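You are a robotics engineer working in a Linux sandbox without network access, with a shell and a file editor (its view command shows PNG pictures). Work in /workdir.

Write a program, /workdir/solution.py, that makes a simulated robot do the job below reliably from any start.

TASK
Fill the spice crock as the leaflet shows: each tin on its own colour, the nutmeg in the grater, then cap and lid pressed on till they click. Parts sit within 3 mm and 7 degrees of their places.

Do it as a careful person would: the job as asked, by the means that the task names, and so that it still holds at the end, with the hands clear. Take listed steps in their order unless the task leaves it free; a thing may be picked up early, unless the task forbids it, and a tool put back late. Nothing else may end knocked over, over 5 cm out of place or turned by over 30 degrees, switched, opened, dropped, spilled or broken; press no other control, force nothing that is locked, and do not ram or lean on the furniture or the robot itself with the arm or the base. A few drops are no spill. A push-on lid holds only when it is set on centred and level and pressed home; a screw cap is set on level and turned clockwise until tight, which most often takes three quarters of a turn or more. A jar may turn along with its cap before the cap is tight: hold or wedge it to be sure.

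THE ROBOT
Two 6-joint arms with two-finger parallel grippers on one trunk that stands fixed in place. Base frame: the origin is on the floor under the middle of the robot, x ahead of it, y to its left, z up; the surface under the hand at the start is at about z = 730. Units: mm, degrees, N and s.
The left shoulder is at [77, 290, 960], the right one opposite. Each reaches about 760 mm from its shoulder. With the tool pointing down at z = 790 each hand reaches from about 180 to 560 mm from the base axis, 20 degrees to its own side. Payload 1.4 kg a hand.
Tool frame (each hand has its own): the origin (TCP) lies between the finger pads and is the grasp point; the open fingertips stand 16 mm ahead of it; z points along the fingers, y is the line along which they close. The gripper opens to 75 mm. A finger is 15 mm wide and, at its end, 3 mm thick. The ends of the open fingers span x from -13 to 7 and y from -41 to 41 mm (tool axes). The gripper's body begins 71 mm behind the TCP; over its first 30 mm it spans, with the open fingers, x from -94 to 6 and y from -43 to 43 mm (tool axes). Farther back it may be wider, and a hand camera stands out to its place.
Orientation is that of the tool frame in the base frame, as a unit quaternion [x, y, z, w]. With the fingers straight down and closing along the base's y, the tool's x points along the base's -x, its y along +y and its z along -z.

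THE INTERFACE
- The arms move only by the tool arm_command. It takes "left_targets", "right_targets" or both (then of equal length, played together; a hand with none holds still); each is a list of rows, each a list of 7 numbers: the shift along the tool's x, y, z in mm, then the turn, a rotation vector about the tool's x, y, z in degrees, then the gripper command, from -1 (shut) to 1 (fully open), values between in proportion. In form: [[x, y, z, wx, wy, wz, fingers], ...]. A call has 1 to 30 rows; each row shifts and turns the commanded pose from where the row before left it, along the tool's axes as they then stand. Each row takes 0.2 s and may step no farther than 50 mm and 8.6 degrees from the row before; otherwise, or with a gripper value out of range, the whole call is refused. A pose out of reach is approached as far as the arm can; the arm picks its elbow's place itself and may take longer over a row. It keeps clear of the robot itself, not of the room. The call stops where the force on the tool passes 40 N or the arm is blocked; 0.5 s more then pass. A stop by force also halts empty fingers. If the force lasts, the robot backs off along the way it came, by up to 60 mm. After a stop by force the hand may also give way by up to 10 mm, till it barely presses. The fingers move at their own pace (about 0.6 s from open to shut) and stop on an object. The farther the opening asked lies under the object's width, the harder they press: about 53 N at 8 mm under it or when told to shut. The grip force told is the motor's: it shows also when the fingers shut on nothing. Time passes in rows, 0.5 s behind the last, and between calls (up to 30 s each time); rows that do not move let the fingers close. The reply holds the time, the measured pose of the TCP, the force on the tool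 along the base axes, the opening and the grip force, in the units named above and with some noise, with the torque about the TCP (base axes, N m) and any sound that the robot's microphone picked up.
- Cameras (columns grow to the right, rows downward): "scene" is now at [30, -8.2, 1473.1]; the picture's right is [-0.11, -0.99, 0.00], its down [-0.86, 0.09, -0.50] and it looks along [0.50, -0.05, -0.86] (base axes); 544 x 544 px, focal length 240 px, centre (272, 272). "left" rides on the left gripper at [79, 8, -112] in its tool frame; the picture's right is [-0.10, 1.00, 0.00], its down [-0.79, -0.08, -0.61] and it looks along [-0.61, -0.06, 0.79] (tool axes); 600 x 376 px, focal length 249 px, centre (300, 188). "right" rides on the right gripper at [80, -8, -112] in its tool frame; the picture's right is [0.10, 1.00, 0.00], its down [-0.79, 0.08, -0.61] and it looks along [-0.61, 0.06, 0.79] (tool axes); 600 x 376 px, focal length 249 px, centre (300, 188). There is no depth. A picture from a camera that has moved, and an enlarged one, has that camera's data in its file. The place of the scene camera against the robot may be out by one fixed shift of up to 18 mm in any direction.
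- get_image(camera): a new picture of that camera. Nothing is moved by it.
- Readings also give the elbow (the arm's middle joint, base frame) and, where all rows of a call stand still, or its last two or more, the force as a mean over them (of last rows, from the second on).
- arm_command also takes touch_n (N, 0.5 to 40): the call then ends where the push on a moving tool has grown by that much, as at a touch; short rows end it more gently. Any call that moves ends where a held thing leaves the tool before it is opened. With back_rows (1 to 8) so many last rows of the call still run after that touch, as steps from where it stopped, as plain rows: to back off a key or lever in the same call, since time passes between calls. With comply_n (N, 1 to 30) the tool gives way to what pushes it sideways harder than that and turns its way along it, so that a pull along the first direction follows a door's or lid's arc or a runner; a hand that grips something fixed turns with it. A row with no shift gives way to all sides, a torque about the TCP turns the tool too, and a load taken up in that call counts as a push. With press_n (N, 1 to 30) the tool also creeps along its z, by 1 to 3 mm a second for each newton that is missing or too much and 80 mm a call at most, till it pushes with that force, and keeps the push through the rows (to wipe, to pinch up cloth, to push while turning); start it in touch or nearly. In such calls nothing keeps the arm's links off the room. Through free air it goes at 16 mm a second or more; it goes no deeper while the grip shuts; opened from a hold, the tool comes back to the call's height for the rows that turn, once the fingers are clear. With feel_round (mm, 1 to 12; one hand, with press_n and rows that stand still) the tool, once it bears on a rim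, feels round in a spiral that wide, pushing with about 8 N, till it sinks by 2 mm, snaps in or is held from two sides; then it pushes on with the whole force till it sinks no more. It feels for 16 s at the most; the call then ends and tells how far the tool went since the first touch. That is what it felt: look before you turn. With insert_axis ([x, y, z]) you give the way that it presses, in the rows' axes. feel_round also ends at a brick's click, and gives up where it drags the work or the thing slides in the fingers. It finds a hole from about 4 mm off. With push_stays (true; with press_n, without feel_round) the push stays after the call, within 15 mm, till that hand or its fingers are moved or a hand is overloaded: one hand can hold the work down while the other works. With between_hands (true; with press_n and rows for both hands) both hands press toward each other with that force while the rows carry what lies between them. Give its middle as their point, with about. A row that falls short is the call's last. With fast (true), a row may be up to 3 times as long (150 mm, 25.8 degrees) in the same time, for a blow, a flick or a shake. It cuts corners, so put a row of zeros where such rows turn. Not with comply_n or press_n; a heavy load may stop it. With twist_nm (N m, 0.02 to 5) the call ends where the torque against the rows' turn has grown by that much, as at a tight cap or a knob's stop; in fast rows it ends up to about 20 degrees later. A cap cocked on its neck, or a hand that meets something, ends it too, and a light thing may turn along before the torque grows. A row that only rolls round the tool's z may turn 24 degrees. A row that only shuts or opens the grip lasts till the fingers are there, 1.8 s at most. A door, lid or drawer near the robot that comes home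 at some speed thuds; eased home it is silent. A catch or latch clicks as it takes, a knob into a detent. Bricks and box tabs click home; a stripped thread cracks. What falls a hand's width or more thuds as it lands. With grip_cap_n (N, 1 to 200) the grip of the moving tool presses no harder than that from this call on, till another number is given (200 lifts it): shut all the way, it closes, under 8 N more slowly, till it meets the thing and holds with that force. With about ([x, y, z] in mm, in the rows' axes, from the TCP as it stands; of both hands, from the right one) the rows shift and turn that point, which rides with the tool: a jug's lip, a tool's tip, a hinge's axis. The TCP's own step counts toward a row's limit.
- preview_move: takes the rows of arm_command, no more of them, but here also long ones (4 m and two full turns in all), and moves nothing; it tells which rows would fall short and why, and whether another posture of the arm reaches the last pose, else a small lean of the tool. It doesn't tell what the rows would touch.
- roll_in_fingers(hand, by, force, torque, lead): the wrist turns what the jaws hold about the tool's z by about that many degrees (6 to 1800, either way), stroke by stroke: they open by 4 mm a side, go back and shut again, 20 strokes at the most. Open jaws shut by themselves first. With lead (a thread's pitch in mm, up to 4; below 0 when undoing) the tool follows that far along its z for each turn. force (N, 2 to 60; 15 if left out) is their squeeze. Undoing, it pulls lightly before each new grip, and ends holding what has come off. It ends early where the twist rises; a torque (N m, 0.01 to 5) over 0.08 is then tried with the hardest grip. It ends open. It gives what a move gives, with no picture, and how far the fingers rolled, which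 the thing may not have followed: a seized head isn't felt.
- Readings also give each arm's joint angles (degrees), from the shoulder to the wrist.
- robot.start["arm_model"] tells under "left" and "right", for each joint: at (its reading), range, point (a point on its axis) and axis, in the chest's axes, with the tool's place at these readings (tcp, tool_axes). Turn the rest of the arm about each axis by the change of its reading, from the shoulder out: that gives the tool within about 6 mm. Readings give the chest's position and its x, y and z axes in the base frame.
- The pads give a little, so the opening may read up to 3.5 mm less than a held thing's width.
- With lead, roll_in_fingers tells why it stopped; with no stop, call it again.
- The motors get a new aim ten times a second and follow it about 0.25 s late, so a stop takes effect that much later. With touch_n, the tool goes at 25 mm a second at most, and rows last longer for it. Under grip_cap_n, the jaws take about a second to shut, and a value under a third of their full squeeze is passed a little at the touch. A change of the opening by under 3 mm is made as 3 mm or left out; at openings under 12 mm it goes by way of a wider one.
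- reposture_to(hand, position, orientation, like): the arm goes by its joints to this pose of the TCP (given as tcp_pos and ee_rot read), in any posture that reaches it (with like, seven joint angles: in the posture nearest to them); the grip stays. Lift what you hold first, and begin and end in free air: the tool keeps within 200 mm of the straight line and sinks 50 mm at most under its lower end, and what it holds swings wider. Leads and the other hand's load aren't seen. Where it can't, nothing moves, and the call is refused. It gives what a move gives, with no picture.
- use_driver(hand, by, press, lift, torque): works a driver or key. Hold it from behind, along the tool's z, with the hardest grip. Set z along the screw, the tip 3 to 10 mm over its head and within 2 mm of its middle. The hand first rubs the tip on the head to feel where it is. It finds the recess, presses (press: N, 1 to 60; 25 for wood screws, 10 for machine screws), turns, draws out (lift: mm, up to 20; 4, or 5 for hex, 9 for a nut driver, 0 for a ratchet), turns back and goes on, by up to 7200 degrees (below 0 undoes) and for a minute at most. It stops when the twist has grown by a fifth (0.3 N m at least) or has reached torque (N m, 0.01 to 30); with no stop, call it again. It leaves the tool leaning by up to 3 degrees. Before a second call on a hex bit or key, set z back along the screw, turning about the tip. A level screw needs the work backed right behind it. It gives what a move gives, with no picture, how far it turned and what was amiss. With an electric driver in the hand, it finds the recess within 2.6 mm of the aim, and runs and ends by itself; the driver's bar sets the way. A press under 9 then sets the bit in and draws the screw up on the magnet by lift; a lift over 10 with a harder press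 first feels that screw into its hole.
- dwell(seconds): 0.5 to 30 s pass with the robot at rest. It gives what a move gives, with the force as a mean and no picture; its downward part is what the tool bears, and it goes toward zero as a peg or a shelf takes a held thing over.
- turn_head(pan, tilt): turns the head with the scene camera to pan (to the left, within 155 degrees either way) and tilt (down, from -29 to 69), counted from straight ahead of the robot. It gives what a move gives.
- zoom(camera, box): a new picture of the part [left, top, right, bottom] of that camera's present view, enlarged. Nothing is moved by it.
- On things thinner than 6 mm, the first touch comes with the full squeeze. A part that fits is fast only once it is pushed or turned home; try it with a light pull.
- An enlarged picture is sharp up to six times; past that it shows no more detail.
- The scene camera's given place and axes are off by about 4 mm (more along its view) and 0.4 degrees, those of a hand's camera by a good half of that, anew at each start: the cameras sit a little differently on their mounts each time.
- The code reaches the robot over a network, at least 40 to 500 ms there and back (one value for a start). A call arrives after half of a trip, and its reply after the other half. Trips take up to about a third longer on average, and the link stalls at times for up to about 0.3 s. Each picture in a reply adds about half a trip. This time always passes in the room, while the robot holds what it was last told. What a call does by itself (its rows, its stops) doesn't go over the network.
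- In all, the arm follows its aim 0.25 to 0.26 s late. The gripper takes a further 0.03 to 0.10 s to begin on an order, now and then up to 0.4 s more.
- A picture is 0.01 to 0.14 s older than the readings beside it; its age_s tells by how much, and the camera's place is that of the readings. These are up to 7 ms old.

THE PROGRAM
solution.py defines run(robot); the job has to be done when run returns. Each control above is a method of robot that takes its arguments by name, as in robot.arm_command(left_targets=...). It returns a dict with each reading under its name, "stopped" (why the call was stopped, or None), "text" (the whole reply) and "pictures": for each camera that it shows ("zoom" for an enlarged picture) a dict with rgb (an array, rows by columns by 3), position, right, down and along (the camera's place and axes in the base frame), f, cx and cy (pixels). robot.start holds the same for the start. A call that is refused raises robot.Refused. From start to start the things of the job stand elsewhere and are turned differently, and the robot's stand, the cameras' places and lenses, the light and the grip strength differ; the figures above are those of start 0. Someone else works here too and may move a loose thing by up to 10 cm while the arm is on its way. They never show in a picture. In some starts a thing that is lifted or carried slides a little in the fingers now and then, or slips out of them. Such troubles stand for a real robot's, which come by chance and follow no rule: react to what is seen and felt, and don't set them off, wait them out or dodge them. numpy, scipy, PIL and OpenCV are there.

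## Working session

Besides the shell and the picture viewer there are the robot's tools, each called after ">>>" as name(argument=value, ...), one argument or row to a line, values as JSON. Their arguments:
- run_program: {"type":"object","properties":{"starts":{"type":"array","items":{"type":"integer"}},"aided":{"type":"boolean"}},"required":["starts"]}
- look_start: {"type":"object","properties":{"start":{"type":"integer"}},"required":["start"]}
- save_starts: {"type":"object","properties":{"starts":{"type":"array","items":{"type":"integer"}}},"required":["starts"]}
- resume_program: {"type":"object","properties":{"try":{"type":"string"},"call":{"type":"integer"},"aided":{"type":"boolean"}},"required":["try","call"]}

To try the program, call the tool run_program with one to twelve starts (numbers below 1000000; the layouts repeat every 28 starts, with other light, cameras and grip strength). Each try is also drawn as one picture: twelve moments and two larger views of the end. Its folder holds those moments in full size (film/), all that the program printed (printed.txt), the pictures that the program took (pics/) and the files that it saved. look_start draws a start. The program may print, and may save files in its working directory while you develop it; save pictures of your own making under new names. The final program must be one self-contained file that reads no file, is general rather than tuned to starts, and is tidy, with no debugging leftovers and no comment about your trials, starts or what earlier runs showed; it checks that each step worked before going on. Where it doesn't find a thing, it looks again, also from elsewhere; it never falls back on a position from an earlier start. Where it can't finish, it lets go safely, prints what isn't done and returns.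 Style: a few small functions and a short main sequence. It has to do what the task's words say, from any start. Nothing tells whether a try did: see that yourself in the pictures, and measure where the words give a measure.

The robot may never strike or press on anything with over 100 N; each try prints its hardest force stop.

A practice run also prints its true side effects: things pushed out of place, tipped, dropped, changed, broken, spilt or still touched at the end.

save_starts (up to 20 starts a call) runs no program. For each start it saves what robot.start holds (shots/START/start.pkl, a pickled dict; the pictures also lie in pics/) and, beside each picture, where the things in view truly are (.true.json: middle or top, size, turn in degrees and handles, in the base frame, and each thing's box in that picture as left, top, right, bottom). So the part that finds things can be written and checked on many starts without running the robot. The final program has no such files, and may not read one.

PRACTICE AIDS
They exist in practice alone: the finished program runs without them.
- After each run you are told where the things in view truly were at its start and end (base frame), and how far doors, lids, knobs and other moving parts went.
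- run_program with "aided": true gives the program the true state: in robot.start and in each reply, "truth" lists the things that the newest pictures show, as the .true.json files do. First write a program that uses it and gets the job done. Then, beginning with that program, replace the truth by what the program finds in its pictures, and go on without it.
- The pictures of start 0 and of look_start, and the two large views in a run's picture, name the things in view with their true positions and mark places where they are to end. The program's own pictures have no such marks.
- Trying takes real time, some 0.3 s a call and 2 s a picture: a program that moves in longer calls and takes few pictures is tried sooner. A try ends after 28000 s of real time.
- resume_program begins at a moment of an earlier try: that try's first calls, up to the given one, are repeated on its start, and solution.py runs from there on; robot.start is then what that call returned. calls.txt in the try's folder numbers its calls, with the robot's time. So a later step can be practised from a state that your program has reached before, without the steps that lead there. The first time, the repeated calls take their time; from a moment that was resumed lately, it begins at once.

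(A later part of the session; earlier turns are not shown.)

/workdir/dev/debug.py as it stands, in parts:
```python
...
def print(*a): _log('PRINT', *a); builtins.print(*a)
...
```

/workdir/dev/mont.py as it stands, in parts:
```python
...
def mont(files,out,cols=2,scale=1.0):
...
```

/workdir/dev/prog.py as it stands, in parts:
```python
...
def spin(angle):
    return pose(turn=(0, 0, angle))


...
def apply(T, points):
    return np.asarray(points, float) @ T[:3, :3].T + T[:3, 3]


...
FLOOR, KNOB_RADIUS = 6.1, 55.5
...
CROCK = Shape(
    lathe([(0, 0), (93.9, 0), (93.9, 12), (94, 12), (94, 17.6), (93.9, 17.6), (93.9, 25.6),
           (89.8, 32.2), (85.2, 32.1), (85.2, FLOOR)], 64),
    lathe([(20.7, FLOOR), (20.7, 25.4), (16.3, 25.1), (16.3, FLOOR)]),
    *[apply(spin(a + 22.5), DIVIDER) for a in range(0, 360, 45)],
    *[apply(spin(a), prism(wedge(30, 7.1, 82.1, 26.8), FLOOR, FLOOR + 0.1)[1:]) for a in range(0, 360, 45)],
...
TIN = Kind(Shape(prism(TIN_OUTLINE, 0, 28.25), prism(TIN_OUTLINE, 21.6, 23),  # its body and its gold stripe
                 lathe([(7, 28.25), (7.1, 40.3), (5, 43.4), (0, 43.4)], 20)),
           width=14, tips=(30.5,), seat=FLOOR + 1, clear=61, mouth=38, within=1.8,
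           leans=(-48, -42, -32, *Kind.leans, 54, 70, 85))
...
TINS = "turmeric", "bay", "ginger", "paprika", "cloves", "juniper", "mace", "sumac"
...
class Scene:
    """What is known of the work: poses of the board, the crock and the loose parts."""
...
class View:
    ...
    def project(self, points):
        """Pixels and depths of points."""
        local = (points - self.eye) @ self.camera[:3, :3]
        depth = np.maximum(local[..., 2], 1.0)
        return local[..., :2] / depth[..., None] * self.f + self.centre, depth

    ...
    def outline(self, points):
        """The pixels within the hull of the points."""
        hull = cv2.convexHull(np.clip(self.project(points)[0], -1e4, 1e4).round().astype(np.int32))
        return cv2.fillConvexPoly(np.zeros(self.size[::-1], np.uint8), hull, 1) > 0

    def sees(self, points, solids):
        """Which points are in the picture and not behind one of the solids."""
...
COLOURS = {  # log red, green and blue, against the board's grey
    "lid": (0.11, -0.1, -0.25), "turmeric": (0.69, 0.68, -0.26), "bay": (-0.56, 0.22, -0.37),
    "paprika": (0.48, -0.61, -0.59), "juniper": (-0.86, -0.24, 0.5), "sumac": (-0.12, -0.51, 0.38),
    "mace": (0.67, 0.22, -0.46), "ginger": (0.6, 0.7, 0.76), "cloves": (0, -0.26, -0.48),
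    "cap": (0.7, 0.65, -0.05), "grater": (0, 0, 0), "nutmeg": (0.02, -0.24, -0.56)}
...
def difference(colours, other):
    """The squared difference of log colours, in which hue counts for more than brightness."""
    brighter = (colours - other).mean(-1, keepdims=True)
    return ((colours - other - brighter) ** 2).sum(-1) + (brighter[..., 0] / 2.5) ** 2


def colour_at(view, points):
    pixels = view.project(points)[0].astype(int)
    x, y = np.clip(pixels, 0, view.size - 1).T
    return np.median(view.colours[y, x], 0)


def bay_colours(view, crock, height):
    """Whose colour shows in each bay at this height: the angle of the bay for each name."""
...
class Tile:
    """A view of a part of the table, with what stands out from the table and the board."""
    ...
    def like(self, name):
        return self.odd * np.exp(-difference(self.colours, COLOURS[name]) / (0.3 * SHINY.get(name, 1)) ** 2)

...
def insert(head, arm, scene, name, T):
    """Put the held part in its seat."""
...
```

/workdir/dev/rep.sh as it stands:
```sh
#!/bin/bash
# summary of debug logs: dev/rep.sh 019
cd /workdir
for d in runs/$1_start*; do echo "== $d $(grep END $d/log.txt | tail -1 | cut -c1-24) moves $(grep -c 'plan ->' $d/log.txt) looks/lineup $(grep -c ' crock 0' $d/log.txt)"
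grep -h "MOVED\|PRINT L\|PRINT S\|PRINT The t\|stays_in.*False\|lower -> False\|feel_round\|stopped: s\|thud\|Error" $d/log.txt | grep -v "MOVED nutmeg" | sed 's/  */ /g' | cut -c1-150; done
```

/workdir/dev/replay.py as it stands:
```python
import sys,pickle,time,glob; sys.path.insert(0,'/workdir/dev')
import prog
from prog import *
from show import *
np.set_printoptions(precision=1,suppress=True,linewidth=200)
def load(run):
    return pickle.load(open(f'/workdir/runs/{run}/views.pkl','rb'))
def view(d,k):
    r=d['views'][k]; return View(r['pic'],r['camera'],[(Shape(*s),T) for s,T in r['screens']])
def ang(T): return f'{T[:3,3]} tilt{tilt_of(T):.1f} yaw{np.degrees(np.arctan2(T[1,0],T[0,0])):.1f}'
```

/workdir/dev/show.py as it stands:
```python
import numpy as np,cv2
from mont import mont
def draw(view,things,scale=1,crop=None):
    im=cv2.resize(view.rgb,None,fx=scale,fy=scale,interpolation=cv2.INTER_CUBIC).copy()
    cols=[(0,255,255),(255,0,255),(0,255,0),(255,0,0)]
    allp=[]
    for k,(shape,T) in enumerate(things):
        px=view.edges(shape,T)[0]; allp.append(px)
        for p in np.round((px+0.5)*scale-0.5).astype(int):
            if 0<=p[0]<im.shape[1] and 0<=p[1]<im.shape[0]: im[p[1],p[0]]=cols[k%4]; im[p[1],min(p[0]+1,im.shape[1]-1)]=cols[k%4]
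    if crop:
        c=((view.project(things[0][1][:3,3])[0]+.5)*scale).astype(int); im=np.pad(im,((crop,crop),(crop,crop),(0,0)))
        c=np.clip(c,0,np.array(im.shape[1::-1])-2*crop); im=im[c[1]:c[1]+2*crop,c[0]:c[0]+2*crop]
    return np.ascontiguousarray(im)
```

>>> run_program(
  starts=[16,17,18,19,20,21,22,23,24,25,26,27],
  aided=true,
)

```text
start 16: the program ran to its end; ended at 998 s after 422 calls; force stops 0; side effects: none; picture: runs/019_start16/film.png
truly, at the start (base frame, mm): round spice crock middle [476.0, -10.0, 759.0], turned -90.0 degrees; paprika wedge tin middle [390.0, -158.0, 764.0], turned 4.0 degrees; ginger wedge tin middle [532.0, -345.0, 764.0], turned -150.0 degrees; bay wedge tin middle [355.0, -352.0, 760.0], turned 155.0 degrees; turmeric wedge tin middle [532.0, -169.0, 764.0], turned 170.0 degrees; sumac wedge tin middle [380.0, -450.0, 764.0], turned -50.0 degrees; mace wedge tin middle [530.0, -263.0, 764.0], turned 135.0 degrees; juniper wedge tin middle [532.0, -470.0, 764.0], turned -101.0 degrees; cloves wedge tin middle [324.0, -258.0, 752.0], turned -1.0 degrees; nutmeg grater middle [405.0, 341.0, 763.0], turned 139.0 degrees; whole nutmeg middle [413.0, 434.0, 752.0], turned 61.0 degrees; grater cap middle [470.0, 442.0, 749.0], turned 81.0 degrees; spice crock lid middle [479.0, 212.0, 775.0], turned -90.0 degrees; grey work board middle [480.0, -10.0, 738.0], turned -90.0 degrees
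truly, at the end (base frame, mm): round spice crock middle [477.0, -10.0, 759.0], turned -90.0 degrees; paprika wedge tin middle [477.0, -63.0, 772.0], turned -90.0 degrees; ginger wedge tin middle [513.0, -46.0, 772.0], turned -45.0 degrees; bay wedge tin middle [531.0, -9.0, 772.0], turned 1.0 degrees; turmeric wedge tin middle [515.0, 28.0, 772.0], turned 45.0 degrees; sumac wedge tin middle [424.0, -10.0, 772.0], turned -180.0 degrees; mace wedge tin middle [438.0, 28.0, 772.0], turned 136.0 degrees; juniper wedge tin middle [476.0, 44.0, 772.0], turned 90.0 degrees; cloves wedge tin middle [438.0, -48.0, 772.0], turned -135.0 degrees; nutmeg grater middle [478.0, -10.0, 771.0], turned 57.0 degrees; whole nutmeg middle [477.0, -9.0, 764.0], turned -38.0 degrees; grater cap middle [478.0, -10.0, 789.0], turned 24.0 degrees; spice crock lid middle [477.0, -10.0, 803.0], turned -107.0 degrees
Looking again: the nutmeg is not where it was.
Looking again: the nutmeg is not where it was.
Looking again: the nutmeg is not where it was.
The crock is filled and closed.

start 17: the program ran to its end; ended at 940 s after 402 calls; force stops 0; side effects: none; picture: runs/019_start17/film.png
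truly, at the start (base frame, mm): round spice crock middle [473.0, 40.0, 759.0], turned -90.0 degrees; paprika wedge tin middle [413.0, -186.0, 764.0], turned -179.0 degrees; ginger wedge tin middle [527.0, -295.0, 764.0], turned -150.0 degrees; bay wedge tin middle [325.0, -247.0, 752.0], turned 135.0 degrees; turmeric wedge tin middle [528.0, -119.0, 764.0], turned 170.0 degrees; sumac wedge tin middle [402.0, -399.0, 764.0], turned -7.0 degrees; mace wedge tin middle [526.0, -213.0, 764.0], turned 135.0 degrees; juniper wedge tin middle [558.0, -393.0, 764.0], turned 104.0 degrees; cloves wedge tin middle [329.0, -125.0, 752.0], turned -161.0 degrees; nutmeg grater middle [512.0, 502.0, 763.0], turned -84.0 degrees; grater cap middle [399.0, 488.0, 749.0], turned -19.0 degrees; spice crock lid middle [365.0, 289.0, 775.0], turned 166.0 degrees; grey work board middle [477.0, 40.0, 738.0], turned -90.0 degrees
truly, at the end (base frame, mm): round spice crock middle [473.0, 40.0, 759.0], turned -90.0 degrees; paprika wedge tin middle [473.0, -12.0, 772.0], turned -90.0 degrees; ginger wedge tin middle [510.0, 4.0, 772.0], turned -45.0 degrees; bay wedge tin middle [527.0, 41.0, 772.0], turned -1.0 degrees; turmeric wedge tin middle [512.0, 78.0, 772.0], turned 45.0 degrees; mace wedge tin middle [435.0, 79.0, 772.0], turned 135.0 degrees; juniper wedge tin middle [420.0, 41.0, 772.0], turned -180.0 degrees; cloves wedge tin middle [436.0, 3.0, 772.0], turned -135.0 degrees; nutmeg grater middle [474.0, 41.0, 771.0], turned -133.0 degrees; grater cap middle [474.0, 41.0, 789.0], turned -80.0 degrees; spice crock lid middle [473.0, 40.0, 803.0], turned 129.0 degrees
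The crock is filled and closed.

start 18: the program ran to its end; ended at 909 s after 398 calls; force stops 0; side effects: none; picture: runs/019_start18/film.png
truly, at the start (base frame, mm): round spice crock middle [517.0, -6.0, 759.0], turned -87.0 degrees; paprika wedge tin middle [388.0, -193.0, 752.0], turned 8.0 degrees; ginger wedge tin middle [586.0, -338.0, 764.0], turned -147.0 degrees; bay wedge tin middle [464.0, -269.0, 764.0], turned -172.0 degrees; turmeric wedge tin middle [579.0, -162.0, 764.0], turned 173.0 degrees; sumac wedge tin middle [448.0, -472.0, 764.0], turned 153.0 degrees; mace wedge tin middle [581.0, -256.0, 764.0], turned 138.0 degrees; juniper wedge tin middle [599.0, -456.0, 764.0], turned -134.0 degrees; cloves wedge tin middle [481.0, -168.0, 764.0], turned 163.0 degrees; nutmeg grater middle [459.0, 351.0, 763.0], turned 175.0 degrees; whole nutmeg middle [603.0, 393.0, 752.0], turned -83.0 degrees; grater cap middle [527.0, 452.0, 749.0], turned -65.0 degrees; spice crock lid middle [511.0, 216.0, 775.0], turned -87.0 degrees; grey work board middle [521.0, -6.0, 738.0], turned -87.0 degrees
truly, at the end (base frame, mm): round spice crock middle [517.0, -6.0, 759.0], turned -87.0 degrees; paprika wedge tin middle [520.0, -59.0, 772.0], turned -89.0 degrees; ginger wedge tin middle [556.0, -41.0, 772.0], turned -42.0 degrees; bay wedge tin middle [571.0, -4.0, 772.0], turned 2.0 degrees; turmeric wedge tin middle [554.0, 33.0, 772.0], turned 47.0 degrees; mace wedge tin middle [478.0, 30.0, 772.0], turned 137.0 degrees; juniper wedge tin middle [464.0, -7.0, 772.0], turned -178.0 degrees; cloves wedge tin middle [480.0, -45.0, 772.0], turned -132.0 degrees; nutmeg grater middle [518.0, -6.0, 771.0], turned 148.0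 degrees; whole nutmeg middle [517.0, -6.0, 764.0], turned -126.0 degrees; grater cap middle [518.0, -6.0, 789.0], turned -122.0 degrees; spice crock lid middle [517.0, -6.0, 803.0], turned -133.0 degrees
The crock is filled and closed.

start 19: the program ran to its end; ended at 990 s after 424 calls; force stops 0; side effects: none; picture: runs/019_start19/film.png
truly, at the start (base frame, mm): round spice crock middle [523.0, 40.0, 759.0], turned -90.0 degrees; paprika wedge tin middle [424.0, -120.0, 764.0], turned 82.0 degrees; ginger wedge tin middle [588.0, -308.0, 764.0], turned -98.0 degrees; bay wedge tin middle [484.0, -275.0, 764.0], turned -96.0 degrees; turmeric wedge tin middle [578.0, -119.0, 764.0], turned 170.0 degrees; sumac wedge tin middle [428.0, -468.0, 748.0], turned -4.0 degrees; mace wedge tin middle [576.0, -213.0, 764.0], turned 135.0 degrees; juniper wedge tin middle [622.0, -405.0, 764.0], turned -37.0 degrees; cloves wedge tin middle [374.0, -252.0, 752.0], turned 50.0 degrees; nutmeg grater middle [611.0, 486.0, 763.0], turned 78.0 degrees; whole nutmeg middle [427.0, 458.0, 752.0], turned -160.0 degrees; spice crock lid middle [437.0, 268.0, 775.0], turned 7.0 degrees; grey work board middle [527.0, 40.0, 738.0], turned -90.0 degrees
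truly, at the end (base frame, mm): round spice crock middle [523.0, 40.0, 759.0], turned -90.0 degrees; paprika wedge tin middle [524.0, -12.0, 772.0], turned -90.0 degrees; ginger wedge tin middle [561.0, 3.0, 772.0], turned -44.0 degrees; bay wedge tin middle [577.0, 41.0, 772.0], turned 0.0 degrees; turmeric wedge tin middle [562.0, 78.0, 772.0], turned 45.0 degrees; sumac wedge tin middle [524.0, 94.0, 772.0], turned 90.0 degrees; mace wedge tin middle [486.0, 79.0, 772.0], turned 135.0 degrees; juniper wedge tin middle [471.0, 41.0, 772.0], turned -180.0 degrees; cloves wedge tin middle [487.0, 4.0, 772.0], turned -135.0 degrees; nutmeg grater middle [524.0, 40.0, 771.0], turned 41.0 degrees; whole nutmeg middle [526.0, 40.0, 764.0], turned 147.0 degrees; spice crock lid middle [523.0, 40.0, 803.0], turned -23.0 degrees
Looking again: the grater is not where it was.
The tins do not all seem to be on their own colours.
The crock is filled and closed.

start 20: the program ran to its end; ended at 1099 s after 452 calls; force stops 0; side effects: none; picture: runs/019_start20/film.png
truly, at the start (base frame, mm): round spice crock middle [473.0, -10.0, 759.0], turned -90.0 degrees; paprika wedge tin middle [312.0, -220.0, 752.0], turned 51.0 degrees; ginger wedge tin middle [554.0, -361.0, 764.0], turned 99.0 degrees; bay wedge tin middle [355.0, -350.0, 761.0], turned 128.0 degrees; turmeric wedge tin middle [528.0, -169.0, 764.0], turned 170.0 degrees; sumac wedge tin middle [400.0, -473.0, 764.0], turned -28.0 degrees; mace wedge tin middle [526.0, -263.0, 764.0], turned 135.0 degrees; juniper wedge tin middle [562.0, -493.0, 762.0], turned -49.0 degrees; cloves wedge tin middle [422.0, -165.0, 764.0], turned 113.0 degrees; nutmeg grater middle [454.0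, 436.0, 763.0], turned 136.0 degrees; whole nutmeg middle [272.0, 426.0, 740.0], turned -40.0 degrees; grater cap middle [524.0, 342.0, 749.0], turned -104.0 degrees; spice crock lid middle [361.0, 222.0, 774.0], turned 99.0 degrees; grey work board middle [477.0, -10.0, 738.0], turned -90.0 degrees
truly, at the end (base frame, mm): round spice crock middle [473.0, -10.0, 759.0], turned -90.0 degrees; paprika wedge tin middle [473.0, -62.0, 772.0], turned -90.0 degrees; ginger wedge tin middle [510.0, -46.0, 772.0], turned -45.0 degrees; bay wedge tin middle [527.0, -9.0, 772.0], turned 0.0 degrees; turmeric wedge tin middle [512.0, 28.0, 772.0], turned 45.0 degrees; sumac wedge tin middle [473.0, 44.0, 772.0], turned 89.0 degrees; mace wedge tin middle [435.0, 29.0, 772.0], turned 135.0 degrees; juniper wedge tin middle [420.0, -9.0, 772.0], turned 180.0 degrees; cloves wedge tin middle [435.0, -47.0, 772.0], turned -135.0 degrees; nutmeg grater middle [474.0, -10.0, 771.0], turned 23.0 degrees; whole nutmeg middle [473.0, -8.0, 764.0], turned -169.0 degrees; grater cap middle [474.0, -10.0, 789.0], turned -168.0 degrees; spice crock lid middle [473.0, -10.0, 803.0], turned 17.0 degrees
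Looking again: the grater is not where it was.
The crock is filled and closed.

start 21: the program ran to its end; ended at 737 s after 352 calls; force stops 0; side effects: none; picture: runs/019_start21/film.png
truly, at the start (base frame, mm): round spice crock middle [458.0, -2.0, 759.0], turned -89.0 degrees; paprika wedge tin middle [325.0, -199.0, 752.0], turned 98.0 degrees; ginger wedge tin middle [585.0, -371.0, 762.0], turned 12.0 degrees; bay wedge tin middle [413.0, -271.0, 764.0], turned -64.0 degrees; turmeric wedge tin middle [515.0, -160.0, 764.0], turned 171.0 degrees; sumac wedge tin middle [419.0, -426.0, 764.0], turned -134.0 degrees; mace wedge tin middle [515.0, -254.0, 764.0], turned 136.0 degrees; juniper wedge tin middle [553.0, -483.0, 762.0], turned -156.0 degrees; cloves wedge tin middle [417.0, -163.0, 764.0], turned 161.0 degrees; nutmeg grater middle [529.0, 378.0, 763.0], turned 124.0 degrees; whole nutmeg middle [470.0, 423.0, 752.0], turned 38.0 degrees; grater cap middle [391.0, 456.0, 749.0], turned -158.0 degrees; spice crock lid middle [458.0, 220.0, 775.0], turned -89.0 degrees
truly, at the end (base frame, mm): round spice crock middle [458.0, -2.0, 759.0], turned -89.0 degrees; turmeric wedge tin middle [495.0, 37.0, 772.0], turned 46.0 degrees; nutmeg grater middle [459.0, -2.0, 771.0], turned 42.0 degrees; whole nutmeg middle [457.0, 0.0, 764.0], turned -29.0 degrees; grater cap middle [459.0, -2.0, 789.0], turned 92.0 degrees; spice crock lid middle [458.0, -2.0, 803.0], turned -89.0 degrees
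The crock is filled and closed.

start 22: the program ran to its end; ended at 980 s after 413 calls; force stops 0; side effects: none; picture: runs/019_start22/film.png
truly, at the start (base frame, mm): round spice crock middle [485.0, -20.0, 759.0], turned -91.0 degrees; paprika wedge tin middle [431.0, -183.0, 764.0], turned 80.0 degrees; ginger wedge tin middle [531.0, -355.0, 764.0], turned -151.0 degrees; bay wedge tin middle [391.0, -350.0, 764.0], turned -161.0 degrees; turmeric wedge tin middle [536.0, -180.0, 764.0], turned 169.0 degrees; sumac wedge tin middle [428.0, -473.0, 764.0], turned -71.0 degrees; mace wedge tin middle [532.0, -274.0, 764.0], turned 134.0 degrees; juniper wedge tin middle [596.0, -481.0, 762.0], turned -54.0 degrees; cloves wedge tin middle [330.0, -174.0, 752.0], turned -97.0 degrees; nutmeg grater middle [581.0, 427.0, 763.0], turned 10.0 degrees; whole nutmeg middle [481.0, 404.0, 752.0], turned 4.0 degrees; grater cap middle [479.0, 337.0, 749.0], turned -144.0 degrees; spice crock lid middle [494.0, 202.0, 775.0], turned -91.0 degrees
truly, at the end (base frame, mm): round spice crock middle [485.0, -20.0, 759.0], turned -91.0 degrees; paprika wedge tin middle [484.0, -72.0, 772.0], turned -92.0 degrees; turmeric wedge tin middle [525.0, 17.0, 772.0], turned 44.0 degrees; nutmeg grater middle [486.0, -20.0, 771.0], turned 10.0 degrees; whole nutmeg middle [485.0, -18.0, 764.0], turned -48.0 degrees; grater cap middle [486.0, -20.0, 789.0], turned -170.0 degrees; spice crock lid middle [485.0, -20.0, 803.0], turned -104.0 degrees
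Looking again: the grater is not where it was.
The crock is filled and closed.

start 23: the program ran to its end; ended at 857 s after 407 calls; force stops 0; side effects: none; picture: runs/019_start23/film.png
truly, at the start (base frame, mm): round spice crock middle [467.0, 39.0, 759.0], turned -89.0 degrees; paprika wedge tin middle [330.0, -155.0, 752.0], turned 7.0 degrees; ginger wedge tin middle [529.0, -294.0, 764.0], turned -149.0 degrees; bay wedge tin middle [334.0, -259.0, 752.0], turned 162.0 degrees; turmeric wedge tin middle [526.0, -119.0, 764.0], turned 171.0 degrees; sumac wedge tin middle [401.0, -427.0, 764.0], turned -167.0 degrees; mace wedge tin middle [526.0, -213.0, 764.0], turned 136.0 degrees; juniper wedge tin middle [532.0, -387.0, 764.0], turned -169.0 degrees; cloves wedge tin middle [431.0, -219.0, 764.0], turned 69.0 degrees; nutmeg grater middle [370.0, 471.0, 763.0], turned -22.0 degrees; whole nutmeg middle [524.0, 509.0, 752.0], turned 3.0 degrees; grater cap middle [523.0, 441.0, 749.0], turned -179.0 degrees; spice crock lid middle [465.0, 261.0, 775.0], turned -89.0 degrees; grey work board middle [471.0, 39.0, 738.0], turned -89.0 degrees
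truly, at the end (base frame, mm): round spice crock middle [467.0, 39.0, 759.0], turned -89.0 degrees; paprika wedge tin middle [468.0, -15.0, 772.0], turned -89.0 degrees; ginger wedge tin middle [507.0, 2.0, 772.0], turned -43.0 degrees; bay wedge tin middle [521.0, 40.0, 772.0], turned 1.0 degrees; turmeric wedge tin middle [505.0, 78.0, 772.0], turned 46.0 degrees; mace wedge tin middle [430.0, 75.0, 772.0], turned 136.0 degrees; juniper wedge tin middle [414.0, 38.0, 772.0], turned -179.0 degrees; cloves wedge tin middle [430.0, 0.0, 772.0], turned -134.0 degrees; nutmeg grater middle [468.0, 39.0, 771.0], turned -42.0 degrees; whole nutmeg middle [468.0, 40.0, 764.0], turned -65.0 degrees; grater cap middle [468.0, 39.0, 789.0], turned 103.0 degrees; spice crock lid middle [467.0, 39.0, 803.0], turned -144.0 degrees
The crock is filled and closed.

start 24: the program ran to its end; ended at 754 s after 366 calls; force stops 0; side effects: none; picture: runs/019_start24/film.png
truly, at the start (base frame, mm): round spice crock middle [473.0, 90.0, 759.0], turned -90.0 degrees; paprika wedge tin middle [328.0, -255.0, 752.0], turned -106.0 degrees; ginger wedge tin middle [527.0, -245.0, 764.0], turned -150.0 degrees; bay wedge tin middle [313.0, -134.0, 752.0], turned -59.0 degrees; turmeric wedge tin middle [528.0, -69.0, 764.0], turned 170.0 degrees; sumac wedge tin middle [392.0, -371.0, 764.0], turned 55.0 degrees; mace wedge tin middle [526.0, -163.0, 764.0], turned 135.0 degrees; juniper wedge tin middle [534.0, -372.0, 764.0], turned 65.0 degrees; cloves wedge tin middle [405.0, -106.0, 764.0], turned 175.0 degrees; nutmeg grater middle [443.0, 466.0, 763.0], turned -61.0 degrees; whole nutmeg middle [514.0, 519.0, 752.0], turned -83.0 degrees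; grater cap middle [564.0, 538.0, 749.0], turned 86.0 degrees; spice crock lid middle [477.0, 312.0, 775.0], turned -90.0 degrees; grey work board middle [477.0, 90.0, 738.0], turned -90.0 degrees
truly, at the end (base frame, mm): round spice crock middle [473.0, 90.0, 759.0], turned -90.0 degrees; ginger wedge tin middle [509.0, 54.0, 772.0], turned -45.0 degrees; turmeric wedge tin middle [511.0, 129.0, 772.0], turned 45.0 degrees; mace wedge tin middle [436.0, 129.0, 772.0], turned 135.0 degrees; cloves wedge tin middle [435.0, 54.0, 772.0], turned -135.0 degrees; nutmeg grater middle [474.0, 90.0, 771.0], turned -122.0 degrees; whole nutmeg middle [475.0, 89.0, 764.0], turned -128.0 degrees; grater cap middle [474.0, 90.0, 789.0], turned 45.0 degrees; spice crock lid middle [473.0, 90.0, 803.0], turned -124.0 degrees
The crock is filled and closed.

start 25: the program ran to its end; ended at 859 s after 398 calls; force stops 0; side effects: none; picture: runs/019_start25/film.png
truly, at the start (base frame, mm): round spice crock middle [470.0, -19.0, 759.0], turned -90.0 degrees; paprika wedge tin middle [426.0, -267.0, 764.0], turned 180.0 degrees; ginger wedge tin middle [522.0, -354.0, 764.0], turned -150.0 degrees; bay wedge tin middle [396.0, -345.0, 764.0], turned -101.0 degrees; turmeric wedge tin middle [524.0, -179.0, 764.0], turned 170.0 degrees; sumac wedge tin middle [407.0, -470.0, 764.0], turned 6.0 degrees; mace wedge tin middle [522.0, -273.0, 764.0], turned 135.0 degrees; juniper wedge tin middle [549.0, -463.0, 764.0], turned 27.0 degrees; cloves wedge tin middle [348.0, -184.0, 757.0], turned -72.0 degrees; nutmeg grater middle [328.0, 346.0, 745.0], turned 88.0 degrees; whole nutmeg middle [431.0, 378.0, 752.0], turned 91.0 degrees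; grater cap middle [431.0, 432.0, 749.0], turned 119.0 degrees; spice crock lid middle [475.0, 203.0, 775.0], turned -90.0 degrees; grey work board middle [474.0, -19.0, 738.0], turned -90.0 degrees
truly, at the end (base frame, mm): round spice crock middle [470.0, -19.0, 759.0], turned -90.0 degrees; paprika wedge tin middle [470.0, -71.0, 772.0], turned -90.0 degrees; ginger wedge tin middle [507.0, -56.0, 772.0], turned -45.0 degrees; bay wedge tin middle [524.0, -19.0, 772.0], turned 1.0 degrees; turmeric wedge tin middle [508.0, 19.0, 772.0], turned 44.0 degrees; sumac wedge tin middle [470.0, 35.0, 772.0], turned 90.0 degrees; mace wedge tin middle [432.0, 18.0, 772.0], turned 135.0 degrees; juniper wedge tin middle [417.0, -19.0, 772.0], turned -179.0 degrees; cloves wedge tin middle [434.0, -56.0, 772.0], turned -135.0 degrees; nutmeg grater middle [470.0, -20.0, 771.0], turned 37.0 degrees; whole nutmeg middle [470.0, -19.0, 764.0], turned 59.0 degrees; grater cap middle [470.0, -20.0, 789.0], turned 68.0 degrees; spice crock lid middle [470.0, -19.0, 803.0], turned -140.0 degrees
The crock is filled and closed.

start 26: the program ran to its end; ended at 560 s after 225 calls; force stops 0; side effects: none; picture: runs/019_start26/film.png
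truly, at the start (base frame, mm): round spice crock middle [472.0, -12.0, 759.0], turned -90.0 degrees; paprika wedge tin middle [389.0, -328.0, 764.0], turned 81.0 degrees; ginger wedge tin middle [526.0, -346.0, 764.0], turned -150.0 degrees; bay wedge tin middle [330.0, -235.0, 752.0], turned -138.0 degrees; turmeric wedge tin middle [527.0, -171.0, 764.0], turned 170.0 degrees; sumac wedge tin middle [354.0, -469.0, 761.0], turned -112.0 degrees; mace wedge tin middle [525.0, -264.0, 764.0], turned 135.0 degrees; juniper wedge tin middle [527.0, -438.0, 764.0], turned -170.0 degrees; cloves wedge tin middle [428.0, -172.0, 764.0], turned 160.0 degrees; nutmeg grater middle [340.0, 466.0, 746.0], turned -95.0 degrees; whole nutmeg middle [436.0, 448.0, 752.0], turned 97.0 degrees; grater cap middle [543.0, 401.0, 749.0], turned -20.0 degrees; spice crock lid middle [476.0, 210.0, 775.0], turned -90.0 degrees; grey work board middle [476.0, -12.0, 738.0], turned -90.0 degrees
truly, at the end (base frame, mm): round spice crock middle [475.0, -13.0, 759.0], turned -90.0 degrees; paprika wedge tin middle [389.0, -328.0, 764.0], turned 81.0 degrees; ginger wedge tin middle [526.0, -346.0, 764.0], turned -150.0 degrees; bay wedge tin middle [330.0, -235.0, 752.0], turned -138.0 degrees; turmeric wedge tin middle [527.0, -171.0, 764.0], turned 170.0 degrees; sumac wedge tin middle [354.0, -469.0, 761.0], turned -112.0 degrees; mace wedge tin middle [525.0, -264.0, 764.0], turned 135.0 degrees; juniper wedge tin middle [527.0, -438.0, 764.0], turned -170.0 degrees; cloves wedge tin middle [428.0, -172.0, 764.0], turned 160.0 degrees; nutmeg grater middle [475.0, -13.0, 771.0], turned 117.0 degrees; whole nutmeg middle [436.0, 448.0, 752.0], turned 97.0 degrees; grater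 cap middle [543.0, 401.0, 749.0], turned -20.0 degrees; spice crock lid middle [495.0, 188.0, 775.0], turned -89.0 degrees
Looking again: the left arm falls short.
Looking again: the left arm falls short.
Looking again: no grasp takes the nutmeg to its seat.
Looking again: no grasp takes the nutmeg to its seat.
Looking again: no grasp takes the nutmeg to its seat.
Looking again: no grasp takes the nutmeg to its seat.
Looking again: no grasp takes the nutmeg to its seat.
Looking again: no grasp takes the nutmeg to its seat.
Looking again: no grasp takes the nutmeg to its seat.
Looking again: no grasp takes the nutmeg to its seat.
Looking again: no grasp takes the nutmeg to its seat.
Looking again: no grasp takes the nutmeg to its seat.
Stopped: the same step fails again and again. Not in place: nutmeg, cap, turmeric, bay, ginger, paprika, cloves, juniper, mace, sumac, lid.

start 27: the program ran to its end; ended at 812 s after 389 calls; force stops 0; side effects: none; picture: runs/019_start27/film.png
truly, at the start (base frame, mm): round spice crock middle [473.0, -10.0, 759.0], turned -90.0 degrees; paprika wedge tin middle [423.0, -311.0, 764.0], turned -174.0 degrees; ginger wedge tin middle [527.0, -345.0, 764.0], turned -150.0 degrees; bay wedge tin middle [322.0, -317.0, 752.0], turned -116.0 degrees; turmeric wedge tin middle [528.0, -169.0, 764.0], turned 170.0 degrees; sumac wedge tin middle [437.0, -466.0, 764.0], turned -82.0 degrees; mace wedge tin middle [526.0, -263.0, 764.0], turned 135.0 degrees; juniper wedge tin middle [572.0, -475.0, 764.0], turned -128.0 degrees; cloves wedge tin middle [397.0, -193.0, 764.0], turned 74.0 degrees; nutmeg grater middle [374.0, 353.0, 763.0], turned 26.0 degrees; whole nutmeg middle [402.0, 428.0, 752.0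], turned -111.0 degrees; grater cap middle [589.0, 424.0, 746.0], turned -127.0 degrees; spice crock lid middle [477.0, 212.0, 775.0], turned -90.0 degrees; grey work board middle [477.0, -10.0, 738.0], turned -90.0 degrees
truly, at the end (base frame, mm): round spice crock middle [473.0, -10.0, 759.0], turned -90.0 degrees; paprika wedge tin middle [473.0, -62.0, 772.0], turned -90.0 degrees; ginger wedge tin middle [510.0, -46.0, 772.0], turned -45.0 degrees; bay wedge tin middle [527.0, -9.0, 772.0], turned 0.0 degrees; turmeric wedge tin middle [511.0, 29.0, 772.0], turned 45.0 degrees; mace wedge tin middle [435.0, 28.0, 772.0], turned 135.0 degrees; juniper wedge tin middle [420.0, -9.0, 772.0], turned -179.0 degrees; cloves wedge tin middle [435.0, -48.0, 772.0], turned -135.0 degrees; nutmeg grater middle [474.0, -9.0, 771.0], turned -10.0 degrees; whole nutmeg middle [472.0, -10.0, 764.0], turned 164.0 degrees; grater cap middle [474.0, -9.0, 789.0], turned 136.0 degrees; spice crock lid middle [473.0, -10.0, 803.0], turned -102.0 degrees
The crock is filled and closed.
```

```bash
cd /workdir
dev/rep.sh 019 | grep -v "no grasp"; python3 - <<'EOF'
import pickle
for s in (16,19,26): print(s,pickle.load(open(f'/workdir/runs/019_start{s}/views.pkl','rb'))['bays'])
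EOF
grep -m1 "survey" runs/019_start16/log.txt | cut -c1-900
```

```text
== runs/019_start16 END 995.6 real 2140.5552 moves 17 looks/lineup 79
PRINT Looking again: the nutmeg is not where it was.
PRINT Looking again: the nutmeg is not where it was.
PRINT Looking again: the nutmeg is not where it was.
== runs/019_start17 END 936.8 real 1936.0533 moves 14 looks/lineup 76
== runs/019_start18 END 905.8 real 1872.2158 moves 14 looks/lineup 72
 CMD 256 {'press_n': 6, 'feel_round': 4} stopped: stopped in row 12 (right hand): it sank and bears again, or is held from two sides; the commanded po
== runs/019_start19 END 987.4 real 2118.7629 moves 16 looks/lineup 75
PRINT Looking again: the grater is not where it was.
PRINT The tins do not all seem to be on their own colours.
== runs/019_start20 END 1096.1 real 2089.101 moves 17 looks/lineup 79
PRINT Looking again: the grater is not where it was.
== runs/019_start21 END 734.8 real 1564.0095 moves 12 looks/lineup 68
== runs/019_start22 END 977.4 real 2053.4661 moves 15 looks/lineup 77
PRINT Looking again: the grater is not where it was.
== runs/019_start23 END 854.7 real 1778.4663 moves 15 looks/lineup 72
== runs/019_start24 END 751.4 real 1613.1160 moves 13 looks/lineup 68
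== runs/019_start25 END 856.7 real 1811.5317 moves 14 looks/lineup 72
== runs/019_start26 END 482.3 real 1223.6585 moves 10 looks/lineup 46
 MOVED lid [476.0, 210.0, 775.0] [494.0, 188.0, 775.0] 0
PRINT Looking again: the left arm falls short.
PRINT Looking again: the left arm falls short.
 CMD 172 {'press_n': 6, 'feel_round': 4} stopped: stopped in row 12 (left hand): it sank and bears again, or is held from two sides; the commanded pos
PRINT Stopped: the same step fails again and again. Not in place: nutmeg, cap, turmeric, bay, ginger, paprika, cloves, juniper, mace, sumac, lid.
== runs/019_start27 END 808.9 real 1750.9637 moves 14 looks/lineup 70
16 {'turmeric': 45, 'bay': 0, 'ginger': 315, 'paprika': 270, 'cloves': 225, 'juniper': 90, 'mace': 135, 'sumac': 180}
19 {'turmeric': 45, 'bay': 0, 'ginger': 315, 'paprika': 270, 'cloves': 225, 'juniper': 180, 'mace': 135, 'sumac': 90}
26 {'turmeric': 45, 'bay': 0, 'ginger': 315, 'paprika': 270, 'cloves': 225, 'juniper': 180, 'mace': 135, 'sumac': 90}
survey -> v12 lid 0.56 [487.  210.7 752.8] tilt0.3 yaw-0.5 | turmeric 0.70 [ 537.7 -169.3  752.9] tilt0.9 yaw170.5 | bay 0.49 [ 366.3 -353.4  747.9] tilt15.3 yaw154.3 | paprika 0.63 [ 402.  -158.7  752.5] tilt0.6 yaw3.2 | juniper 0.56 [ 539.8 -473.2  752.6] tilt0.4 yaw-101.8 | sumac 0.56 [ 390.6 -453.   752.4] tilt0.2 yaw-50.0 | mace 0.62 [ 537.1 -261.5  752.8] tilt0.7 yaw135.3 | ginger 0.66 [ 538.  -346.6  753. ] tilt1.1 yaw-150.0 | cloves 0.52 [ 335.7 -258.4  740.7] tilt0.8 yaw-1.0 | cap 0.62 [477.7 439.9 752.5] tilt0.6 yaw-0.5 | grater 0.46 [410.5 338.9 752.6] tilt1.6 yaw-0.7 | nutmeg 0.30 [423.1  44.8 783.7] tilt0.0 yaw-0.8
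```

```bash
cd /workdir; grep -v "reach ->" runs/019_start26/log.txt | cut -c1-260 | head -60
```

```text
v1 crock 0.71 [479.   -5.2 741.6] tilt0.2 yaw0.0 moved [ 0.2  0.1 -2.  -0.3  0.1 -0. ]
v0 board 0.65 [481.8  -6.5 741.6] tilt0.0 yaw0.1 moved [ 0.2 -0.1 -0.  -0.   0.  -0. ]
[10 #6] calibrate left
  v2 fingers 0.46 [448.1  14.5 881.4] tilt165.7 yaw143.1 moved [ 1.9 -0.5 -1.8 -0.   0.   0. ]
  v3 crock 0.68 [473.5 -10.2 745.4] tilt0.8 yaw2.0 moved [-5.6 -5.1  3.8  0.6 -0.8  2. ]
  v4 crock 0.68 [479.1  -5.1 741.6] tilt0.3 yaw-0.3 moved [-0.   0.   0.  -0.  -0.  -0.1]
  v5 crock 0.71 [479.   -5.2 741.6] tilt0.3 yaw-0.0 moved [-0. -0.  0. -0. -0.  0.]
calibrate -> offset [ 8.5  7.3 -3.7] twist [1.4 0.3 1.7] mount [ 1.4 -0.8 -2.2]
[28 #12] calibrate right
  v6 fingers 0.41 [447.2 -22.6 880.1] tilt165.5 yaw-144.0 moved [ 0.2  0.  -2.4  0.   0.   0. ]
  v7 crock 0.58 [469.5 -20.3 741.9] tilt2.3 yaw-0.6 moved [ -9.5 -15.2   0.3  -1.3   1.6  -0.6]
  v8 crock 0.68 [479.1  -5.1 741.6] tilt0.3 yaw-0.3 moved [-0.   0.   0.  -0.  -0.  -0.1]
  v9 crock 0.71 [479.   -5.2 741.6] tilt0.3 yaw-0.0 moved [-0. -0.  0. -0. -0.  0.]
calibrate -> offset [ 5.6 11.7 -1.1] twist [-0.2 -2.1 -0.6] mount [-0.4  0.2 -2.4]
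v10 crock 0.68 [479.1  -5.1 741.6] tilt0.3 yaw-0.3 moved [-0.  0.  0. -0. -0. -0.]
v11 crock 0.71 [479.   -5.2 741.6] tilt0.3 yaw-0.0 moved [-0.  0.  0.  0. -0.  0.]
survey -> v12 lid 0.56 [480.7 215.7 743.4] tilt1.0 yaw-0.9 | turmeric 0.74 [ 531.3 -164.   742. ] tilt0.6 yaw170.2 | bay 0.63 [ 335.5 -230.8  729.7] tilt0.2 yaw-138.1 | paprika 0.53 [ 397.1 -319.8  741.8] tilt0.2 yaw81.2 | juniper 0.60 [ 531.8 -433.3  741.8] t
plan -> grater left lean -90 pick q[ 28  58 105  50  -1  33] s316 put [329.1 -82.3 747.7] q[-56  35  61  30   2  -6] s446 final False
[45 #23] pick left grater
  v15 grater 0.45 [362.3 471.7 746. ] tilt89.0 yaw-159.2 moved [-5.1  3.9 -1.6  0.2  4.7  1.7]
plan -> grater left lean 85 pick q[25 49 89 36  4 28] s367 put [429.6 333.7 757.7] q[ 18  49  86  34  -5 -68] s377 final False
[73 #25] pick left grater
  v16 grater 0.50 [323.9 475.5 748.3] tilt90.3 yaw-99.2 moved [ 2.7 -0.1  1.7 -2.9 -0.4  0.6]
  v17 grater 0.44 [323.2 477.  747.2] tilt90.7 yaw-105.7 moved [-0.7  1.5 -1.1 -0.3  0.5 -0.3]
  set_fingers -> w 29.9
  v18 grater 0.47 [337.6 478.3 768.4] tilt90.8 yaw-102.8 moved [ 0.7  0.6 -0.6 -2.2  0.1  0.1]
[90 #34] set_down left grater
  v19 grater 0.46 [431.1 335.6 781.3] tilt89.7 yaw167.1 moved [-0.4  0.2 -0.2  0.6  2.3 -0.6]
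  CMD 39 {'press_n': 3} stopped:  {} F [-1.2, -0.4, 1.8] w 29.8 [423.7, 354.3, 777.7]
v20 crock 0.68 [479.1  -5.1 741.6] tilt0.3 yaw-0.3 moved [-0.   0.   0.  -0.  -0.  -0.1]
v21 crock 0.70 [479.   -5.2 741.6] tilt0.3 yaw-0.0 moved [-0.  0.  0. -0. -0.  0.]
survey -> v22 grater 0.66 [424.3 366.1 759.7] tilt93.9 yaw92.0
plan -> grater left lean -90 pick q[  9  55  95  39   4 -81] s349 put [445.  339.1 759.7] q[ 5 54 93 43 -2 49] s354 final False
[117 #47] pick left grater
  MOVED lid [476.0, 210.0, 775.0] [494.0, 188.0, 775.0] 0
  v25 grater 0.55 [431.9 370.3 756.9] tilt93.8 yaw99.7 moved [ 7.6  4.2 -2.8 -0.   0.7 -2.6]
  v26 grater 0.53 [431.1 368.  756.6] tilt93.0 yaw101.2 moved [-0.8 -2.3 -0.2 -0.9 -0.  -0.4]
  set_fingers -> w 29.6
  v27 grater 0.42 [432.2 353.4 775.8] tilt94.0 yaw76.2 moved [ 0.2  0.7 -1.6  1.  -1.6 -1. ]
[146 #56] set_down left grater
  v28 grater 0.49 [444.3 340.9 786.1] tilt94.7 yaw-42.7 moved [ 0.1 -0.1  0.  -0.5  0.2 -0. ]
  CMD 61 {'press_n': 3} stopped:  {} F [-1.2, 0.8, 1.3] w 29.6 [414.1, 351.7, 779.6]
v29 crock 0.68 [479.1  -5.1 741.6] tilt0.3 yaw-0.3 moved [-0.   0.   0.  -0.  -0.  -0.1]
v30 crock 0.70 [479.   -5.2 741.6] tilt0.3 yaw-0.0 moved [-0.  0.  0.  0. -0. -0.]
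survey -> v31 lid 0.59 [499.9 193.7 742.8] tilt0.7 yaw-2.0 | grater 0.53 [415.6 361.6 757. ] tilt89.1 yaw-44.1
plan -> grater left lean 85 pick q[-2 47 82 33  4 43] s390 put [430.8 333.6 757. ] q[ 17  50  88  35  -3 -73] s372 final False
[172 #69] pick left grater
  v34 grater 0.52 [414.9 367.1 760.5] tilt89.8 yaw31.2 moved [-0.8  5.5  3.4  1.1 -0.1  0.4]
  v35 grater 0.48 [415.  367.4 758.1] tilt89.4 yaw11.2 moved [ 0.2  0.4 -2.3 -0.3 -0.3  0. ]
  set_fingers -> w 29.9
  v36 grater 0.44 [426.7 357.8 776.3] tilt90.6 yaw58.3 moved [ 1.3 -2.9 -4.3  1.8  0.2  0.2]
[210 #78] set_down left grater
  v37 grater 0.55 [431.9 328.6 785. ] tilt87.5 yaw101.4 moved [-0.9 -1.8  4.5  0.3  0.   0.6]
  CMD 83 {'press_n': 3} stopped:  {} F [0.8, -0.2, 0.8] w 29.9 [420.9, 355.2, 776.2]
v38 crock 0.68 [479.1  -5.1 741.6] tilt0.3 yaw-0.3 moved [-0.  0.  0. -0. -0. -0.]
v39 crock 0.70 [479.   -5.2 741.6] tilt0.3 yaw-0.0 moved [-0.  0.  0.  0. -0.  0.]
survey -> v40 grater 0.66 [428.8 367.1 759.5] tilt93.6 yaw92.2
plan -> grater left lean -115 pick q[ 21  45  86  32 -19 -70] s379 put [323.7 311.7 747.6] q[ 15  56 111  41 -16 -53] s294 final False
[237 #91] pick left grater
  v43 grater 0.53 [433.2 367.9 757.3] tilt92.2 yaw63.6 moved [ 4.4  0.8 -2.2 -1.5 -1.1 -1.2]
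```

```bash
cd /workdir; cat > /tmp/a.py <<'EOF'
import sys; sys.path.insert(0,'/workdir/dev')
from replay import *
ims=[]
for run in ('019_start16','019_start19'):
    d=load(run); V=d['views']
    ims.append(V[1]['pic']['rgb'])
    k=max(k for k,r in enumerate(V) if len(r['seated'])==11 and not r['screens'] and any(n=='crock' for n,T,s in r['fits']))
    ims.append(V[k]['pic']['rgb'])
    for kk,h in ((1,FLOOR),(k,35)):
        v=view(d,kk); C=[T for n,T,s in V[kk]['fits'] if n=='crock'][-1]
        patch=np.mgrid[64:76:2, -14:15:2, h:h + 1].reshape(3, -1).T
        print(run,h,[(a,(np.exp(colour_at(v,apply(C@spin(a),patch)))-10).round().astype(int).tolist()) for a in range(0,360,45)],bay_colours(v,C,h))
mont(ims,'/tmp/m.png',4,.8)
EOF
python3 /tmp/a.py
```

```text
019_start16 6.1 [(0, [115, 121, 106]), (45, [145, 114, 45]), (90, [85, 75, 92]), (135, [116, 68, 53]), (180, [127, 119, 121]), (225, [88, 72, 68]), (270, [127, 66, 67]), (315, [145, 138, 134])] {'turmeric': 45, 'bay': 0, 'ginger': 315, 'paprika': 270, 'cloves': 225, 'juniper': 90, 'mace': 135, 'sumac': 180}
019_start16 35 [(0, [141, 116, 58]), (45, [181, 148, 47]), (90, [59, 67, 132]), (135, [178, 89, 41]), (180, [111, 96, 121]), (225, [87, 57, 41]), (270, [149, 50, 38]), (315, [183, 169, 165])] {'turmeric': 45, 'bay': 0, 'ginger': 315, 'paprika': 270, 'cloves': 225, 'juniper': 90, 'mace': 135, 'sumac': 180}
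019_start19 6.1 [(0, [146, 154, 131]), (45, [187, 153, 61]), (90, [130, 110, 136]), (135, [170, 112, 84]), (180, [198, 194, 188]), (225, [144, 121, 108]), (270, [177, 108, 101]), (315, [198, 193, 181])] {'turmeric': 45, 'bay': 0, 'ginger': 315, 'paprika': 270, 'cloves': 225, 'juniper': 180, 'mace': 135, 'sumac': 90}
019_start19 35 [(0, [191, 158, 102]), (45, [230, 203, 81]), (90, [129, 92, 158]), (135, [222, 127, 67]), (180, [132, 144, 183]), (225, [143, 113, 96]), (270, [198, 73, 68]), (315, [233, 221, 197])] {'turmeric': 45, 'bay': 225, 'ginger': 315, 'paprika': 270, 'cloves': 0, 'juniper': 180, 'mace': 135, 'sumac': 90}
```

View /tmp/m.png

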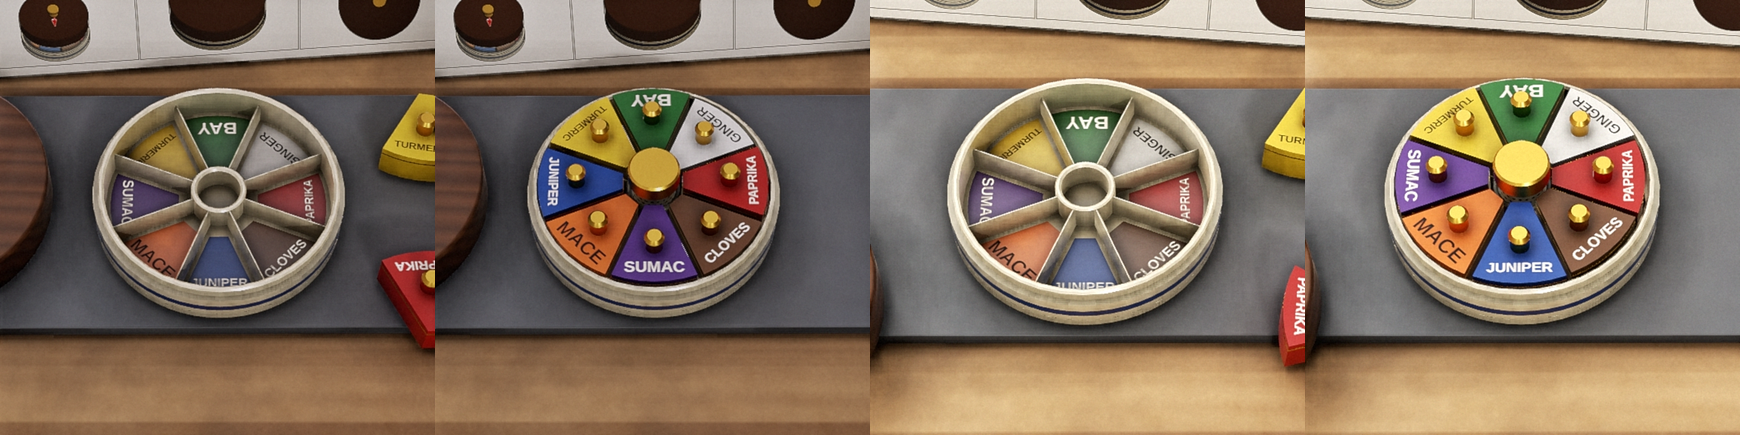

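```bash
cd /workdir; cat > /tmp/a.py <<'EOF'
import sys,glob; sys.path.insert(0,'/workdir/dev')
from replay import *
from scipy.optimize import linear_sum_assignment
np.set_printoptions(precision=2)
allc={n:[] for n in TINS}; tops={n:[] for n in TINS}
for f in sorted(glob.glob('/workdir/runs/01[89]_*/views.pkl')):
    d=pickle.load(open(f,'rb')); V=d['views']; run=f.split('/')[-2]
    k=next(k for k,r in enumerate(V) if 'scene' in r); sc=Scene(*V[k]['scene'])
    tiles=[Tile(view(d,j),sc) for j in (k,k+1,k+2)]; worst=[]
    for n in TINS:
        T=sc.loose[n]; t=min(tiles,key=lambda t:norm(t.view.project(T[:3,3])[0]-272))
        P=apply(T,TIN.shape.corners); core=t.view.outline(P.mean(0)+(P-P.mean(0))*.9)
        L={m:t.like(m)[core].mean() for m in TINS}; o=max((m for m in TINS if m!=n),key=L.get)
        worst.append((L[n]/L[o],n,o,L[n],L[o])); allc[n].append(np.median(t.colours[core],0))
    v=view(d,1); C=[T for n,T,s in V[1]['fits'] if n=='crock'][-1]
    patch=np.mgrid[40:60:2,-6:7:2,7:8].reshape(3,-1).T; seen=[]
    for a in range(0,360,45):
        P=apply(C@spin(a),patch); seen.append(colour_at(v,P[v.sees(P,[(CROCK,C)])]))
    seen=np.array(seen); known=np.array([COLOURS[n] for n in TINS])
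    M=difference(.6*(known-known.mean(0))[:,None],seen-seen.mean(0))
    cyc=sorted((sum(M[i,(s-i)%8] for i in range(8)),s) for s in range(8))
    free=linear_sum_assignment(M)[1]
    w=sorted(worst)[:2]
    print(run[4:],f'cyc {cyc[0][0]:.2f}/{cyc[1][0]:.2f} s{cyc[0][1]} free ok {all(free==(cyc[0][1]-np.arange(8))%8)}',*[f'| {n}/{o} {a:.2f}/{b:.2f}' for _,n,o,a,b in w])
for n in TINS: print(n,COLOURS[n],np.mean(allc[n],0),np.std(allc[n],0))
EOF
OMP_NUM_THREADS=1 python3 /tmp/a.py
```

```text
start0 cyc 0.11/2.07 s1 free ok True | mace/turmeric 0.49/0.18 | cloves/mace 0.50/0.13
start14 cyc 0.13/2.07 s0 free ok True | juniper/ginger 0.17/0.08 | mace/turmeric 0.49/0.15
start2 cyc 0.06/2.86 s0 free ok True | turmeric/mace 0.59/0.16 | mace/turmeric 0.39/0.08
start3 cyc 0.14/1.97 s1 free ok True | mace/turmeric 0.52/0.21 | paprika/cloves 0.35/0.10
start16 cyc 0.08/2.36 s1 free ok True | turmeric/mace 0.54/0.18 | juniper/ginger 0.41/0.09
start17 cyc 0.07/2.93 s1 free ok True | cloves/mace 0.37/0.14 | turmeric/mace 0.51/0.18
start18 cyc 0.06/2.74 s1 free ok True | turmeric/mace 0.43/0.19 | juniper/ginger 0.32/0.08
start19 cyc 0.13/2.05 s1 free ok True | turmeric/mace 0.55/0.21 | mace/turmeric 0.49/0.14
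start20 cyc 0.08/2.88 s1 free ok True | turmeric/mace 0.43/0.19 | juniper/sumac 0.36/0.08
start21 cyc 0.11/2.12 s1 free ok True | turmeric/mace 0.53/0.17 | cloves/ginger 0.44/0.11
start22 cyc 0.13/3.38 s1 free ok True | cloves/mace 0.28/0.13 | turmeric/mace 0.44/0.11
start23 cyc 0.14/2.03 s1 free ok True | turmeric/mace 0.51/0.17 | bay/ginger 0.35/0.11
start24 cyc 0.11/2.13 s0 free ok True | turmeric/mace 0.56/0.19 | mace/turmeric 0.53/0.13
start25 cyc 0.11/2.16 s1 free ok True | cloves/mace 0.38/0.26 | mace/turmeric 0.44/0.11
start26 cyc 0.04/2.61 s1 free ok True | mace/turmeric 0.45/0.15 | turmeric/mace 0.55/0.16
start27 cyc 0.05/2.41 s1 free ok True | mace/turmeric 0.51/0.17 | turmeric/mace 0.62/0.18
turmeric (0.69, 0.68, -0.26) [ 0.7   0.68 -0.28] [0.08 0.06 0.1 ]
bay (-0.56, 0.22, -0.37) [-0.45  0.18 -0.44] [0.09 0.07 0.09]
ginger (0.6, 0.7, 0.76) [0.75 0.77 0.73] [0.09 0.1  0.11]
paprika (0.48, -0.61, -0.59) [ 0.52 -0.57 -0.62] [0.09 0.14 0.14]
cloves (0, -0.26, -0.48) [ 0.05 -0.26 -0.53] [0.09 0.11 0.13]
juniper (-0.86, -0.24, 0.5) [-0.86 -0.43  0.21] [0.16 0.14 0.07]
mace (0.67, 0.22, -0.46) [ 0.67  0.07 -0.64] [0.09 0.07 0.1 ]
sumac (-0.12, -0.51, 0.38) [-0.11 -0.58  0.2 ] [0.06 0.09 0.07]
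```

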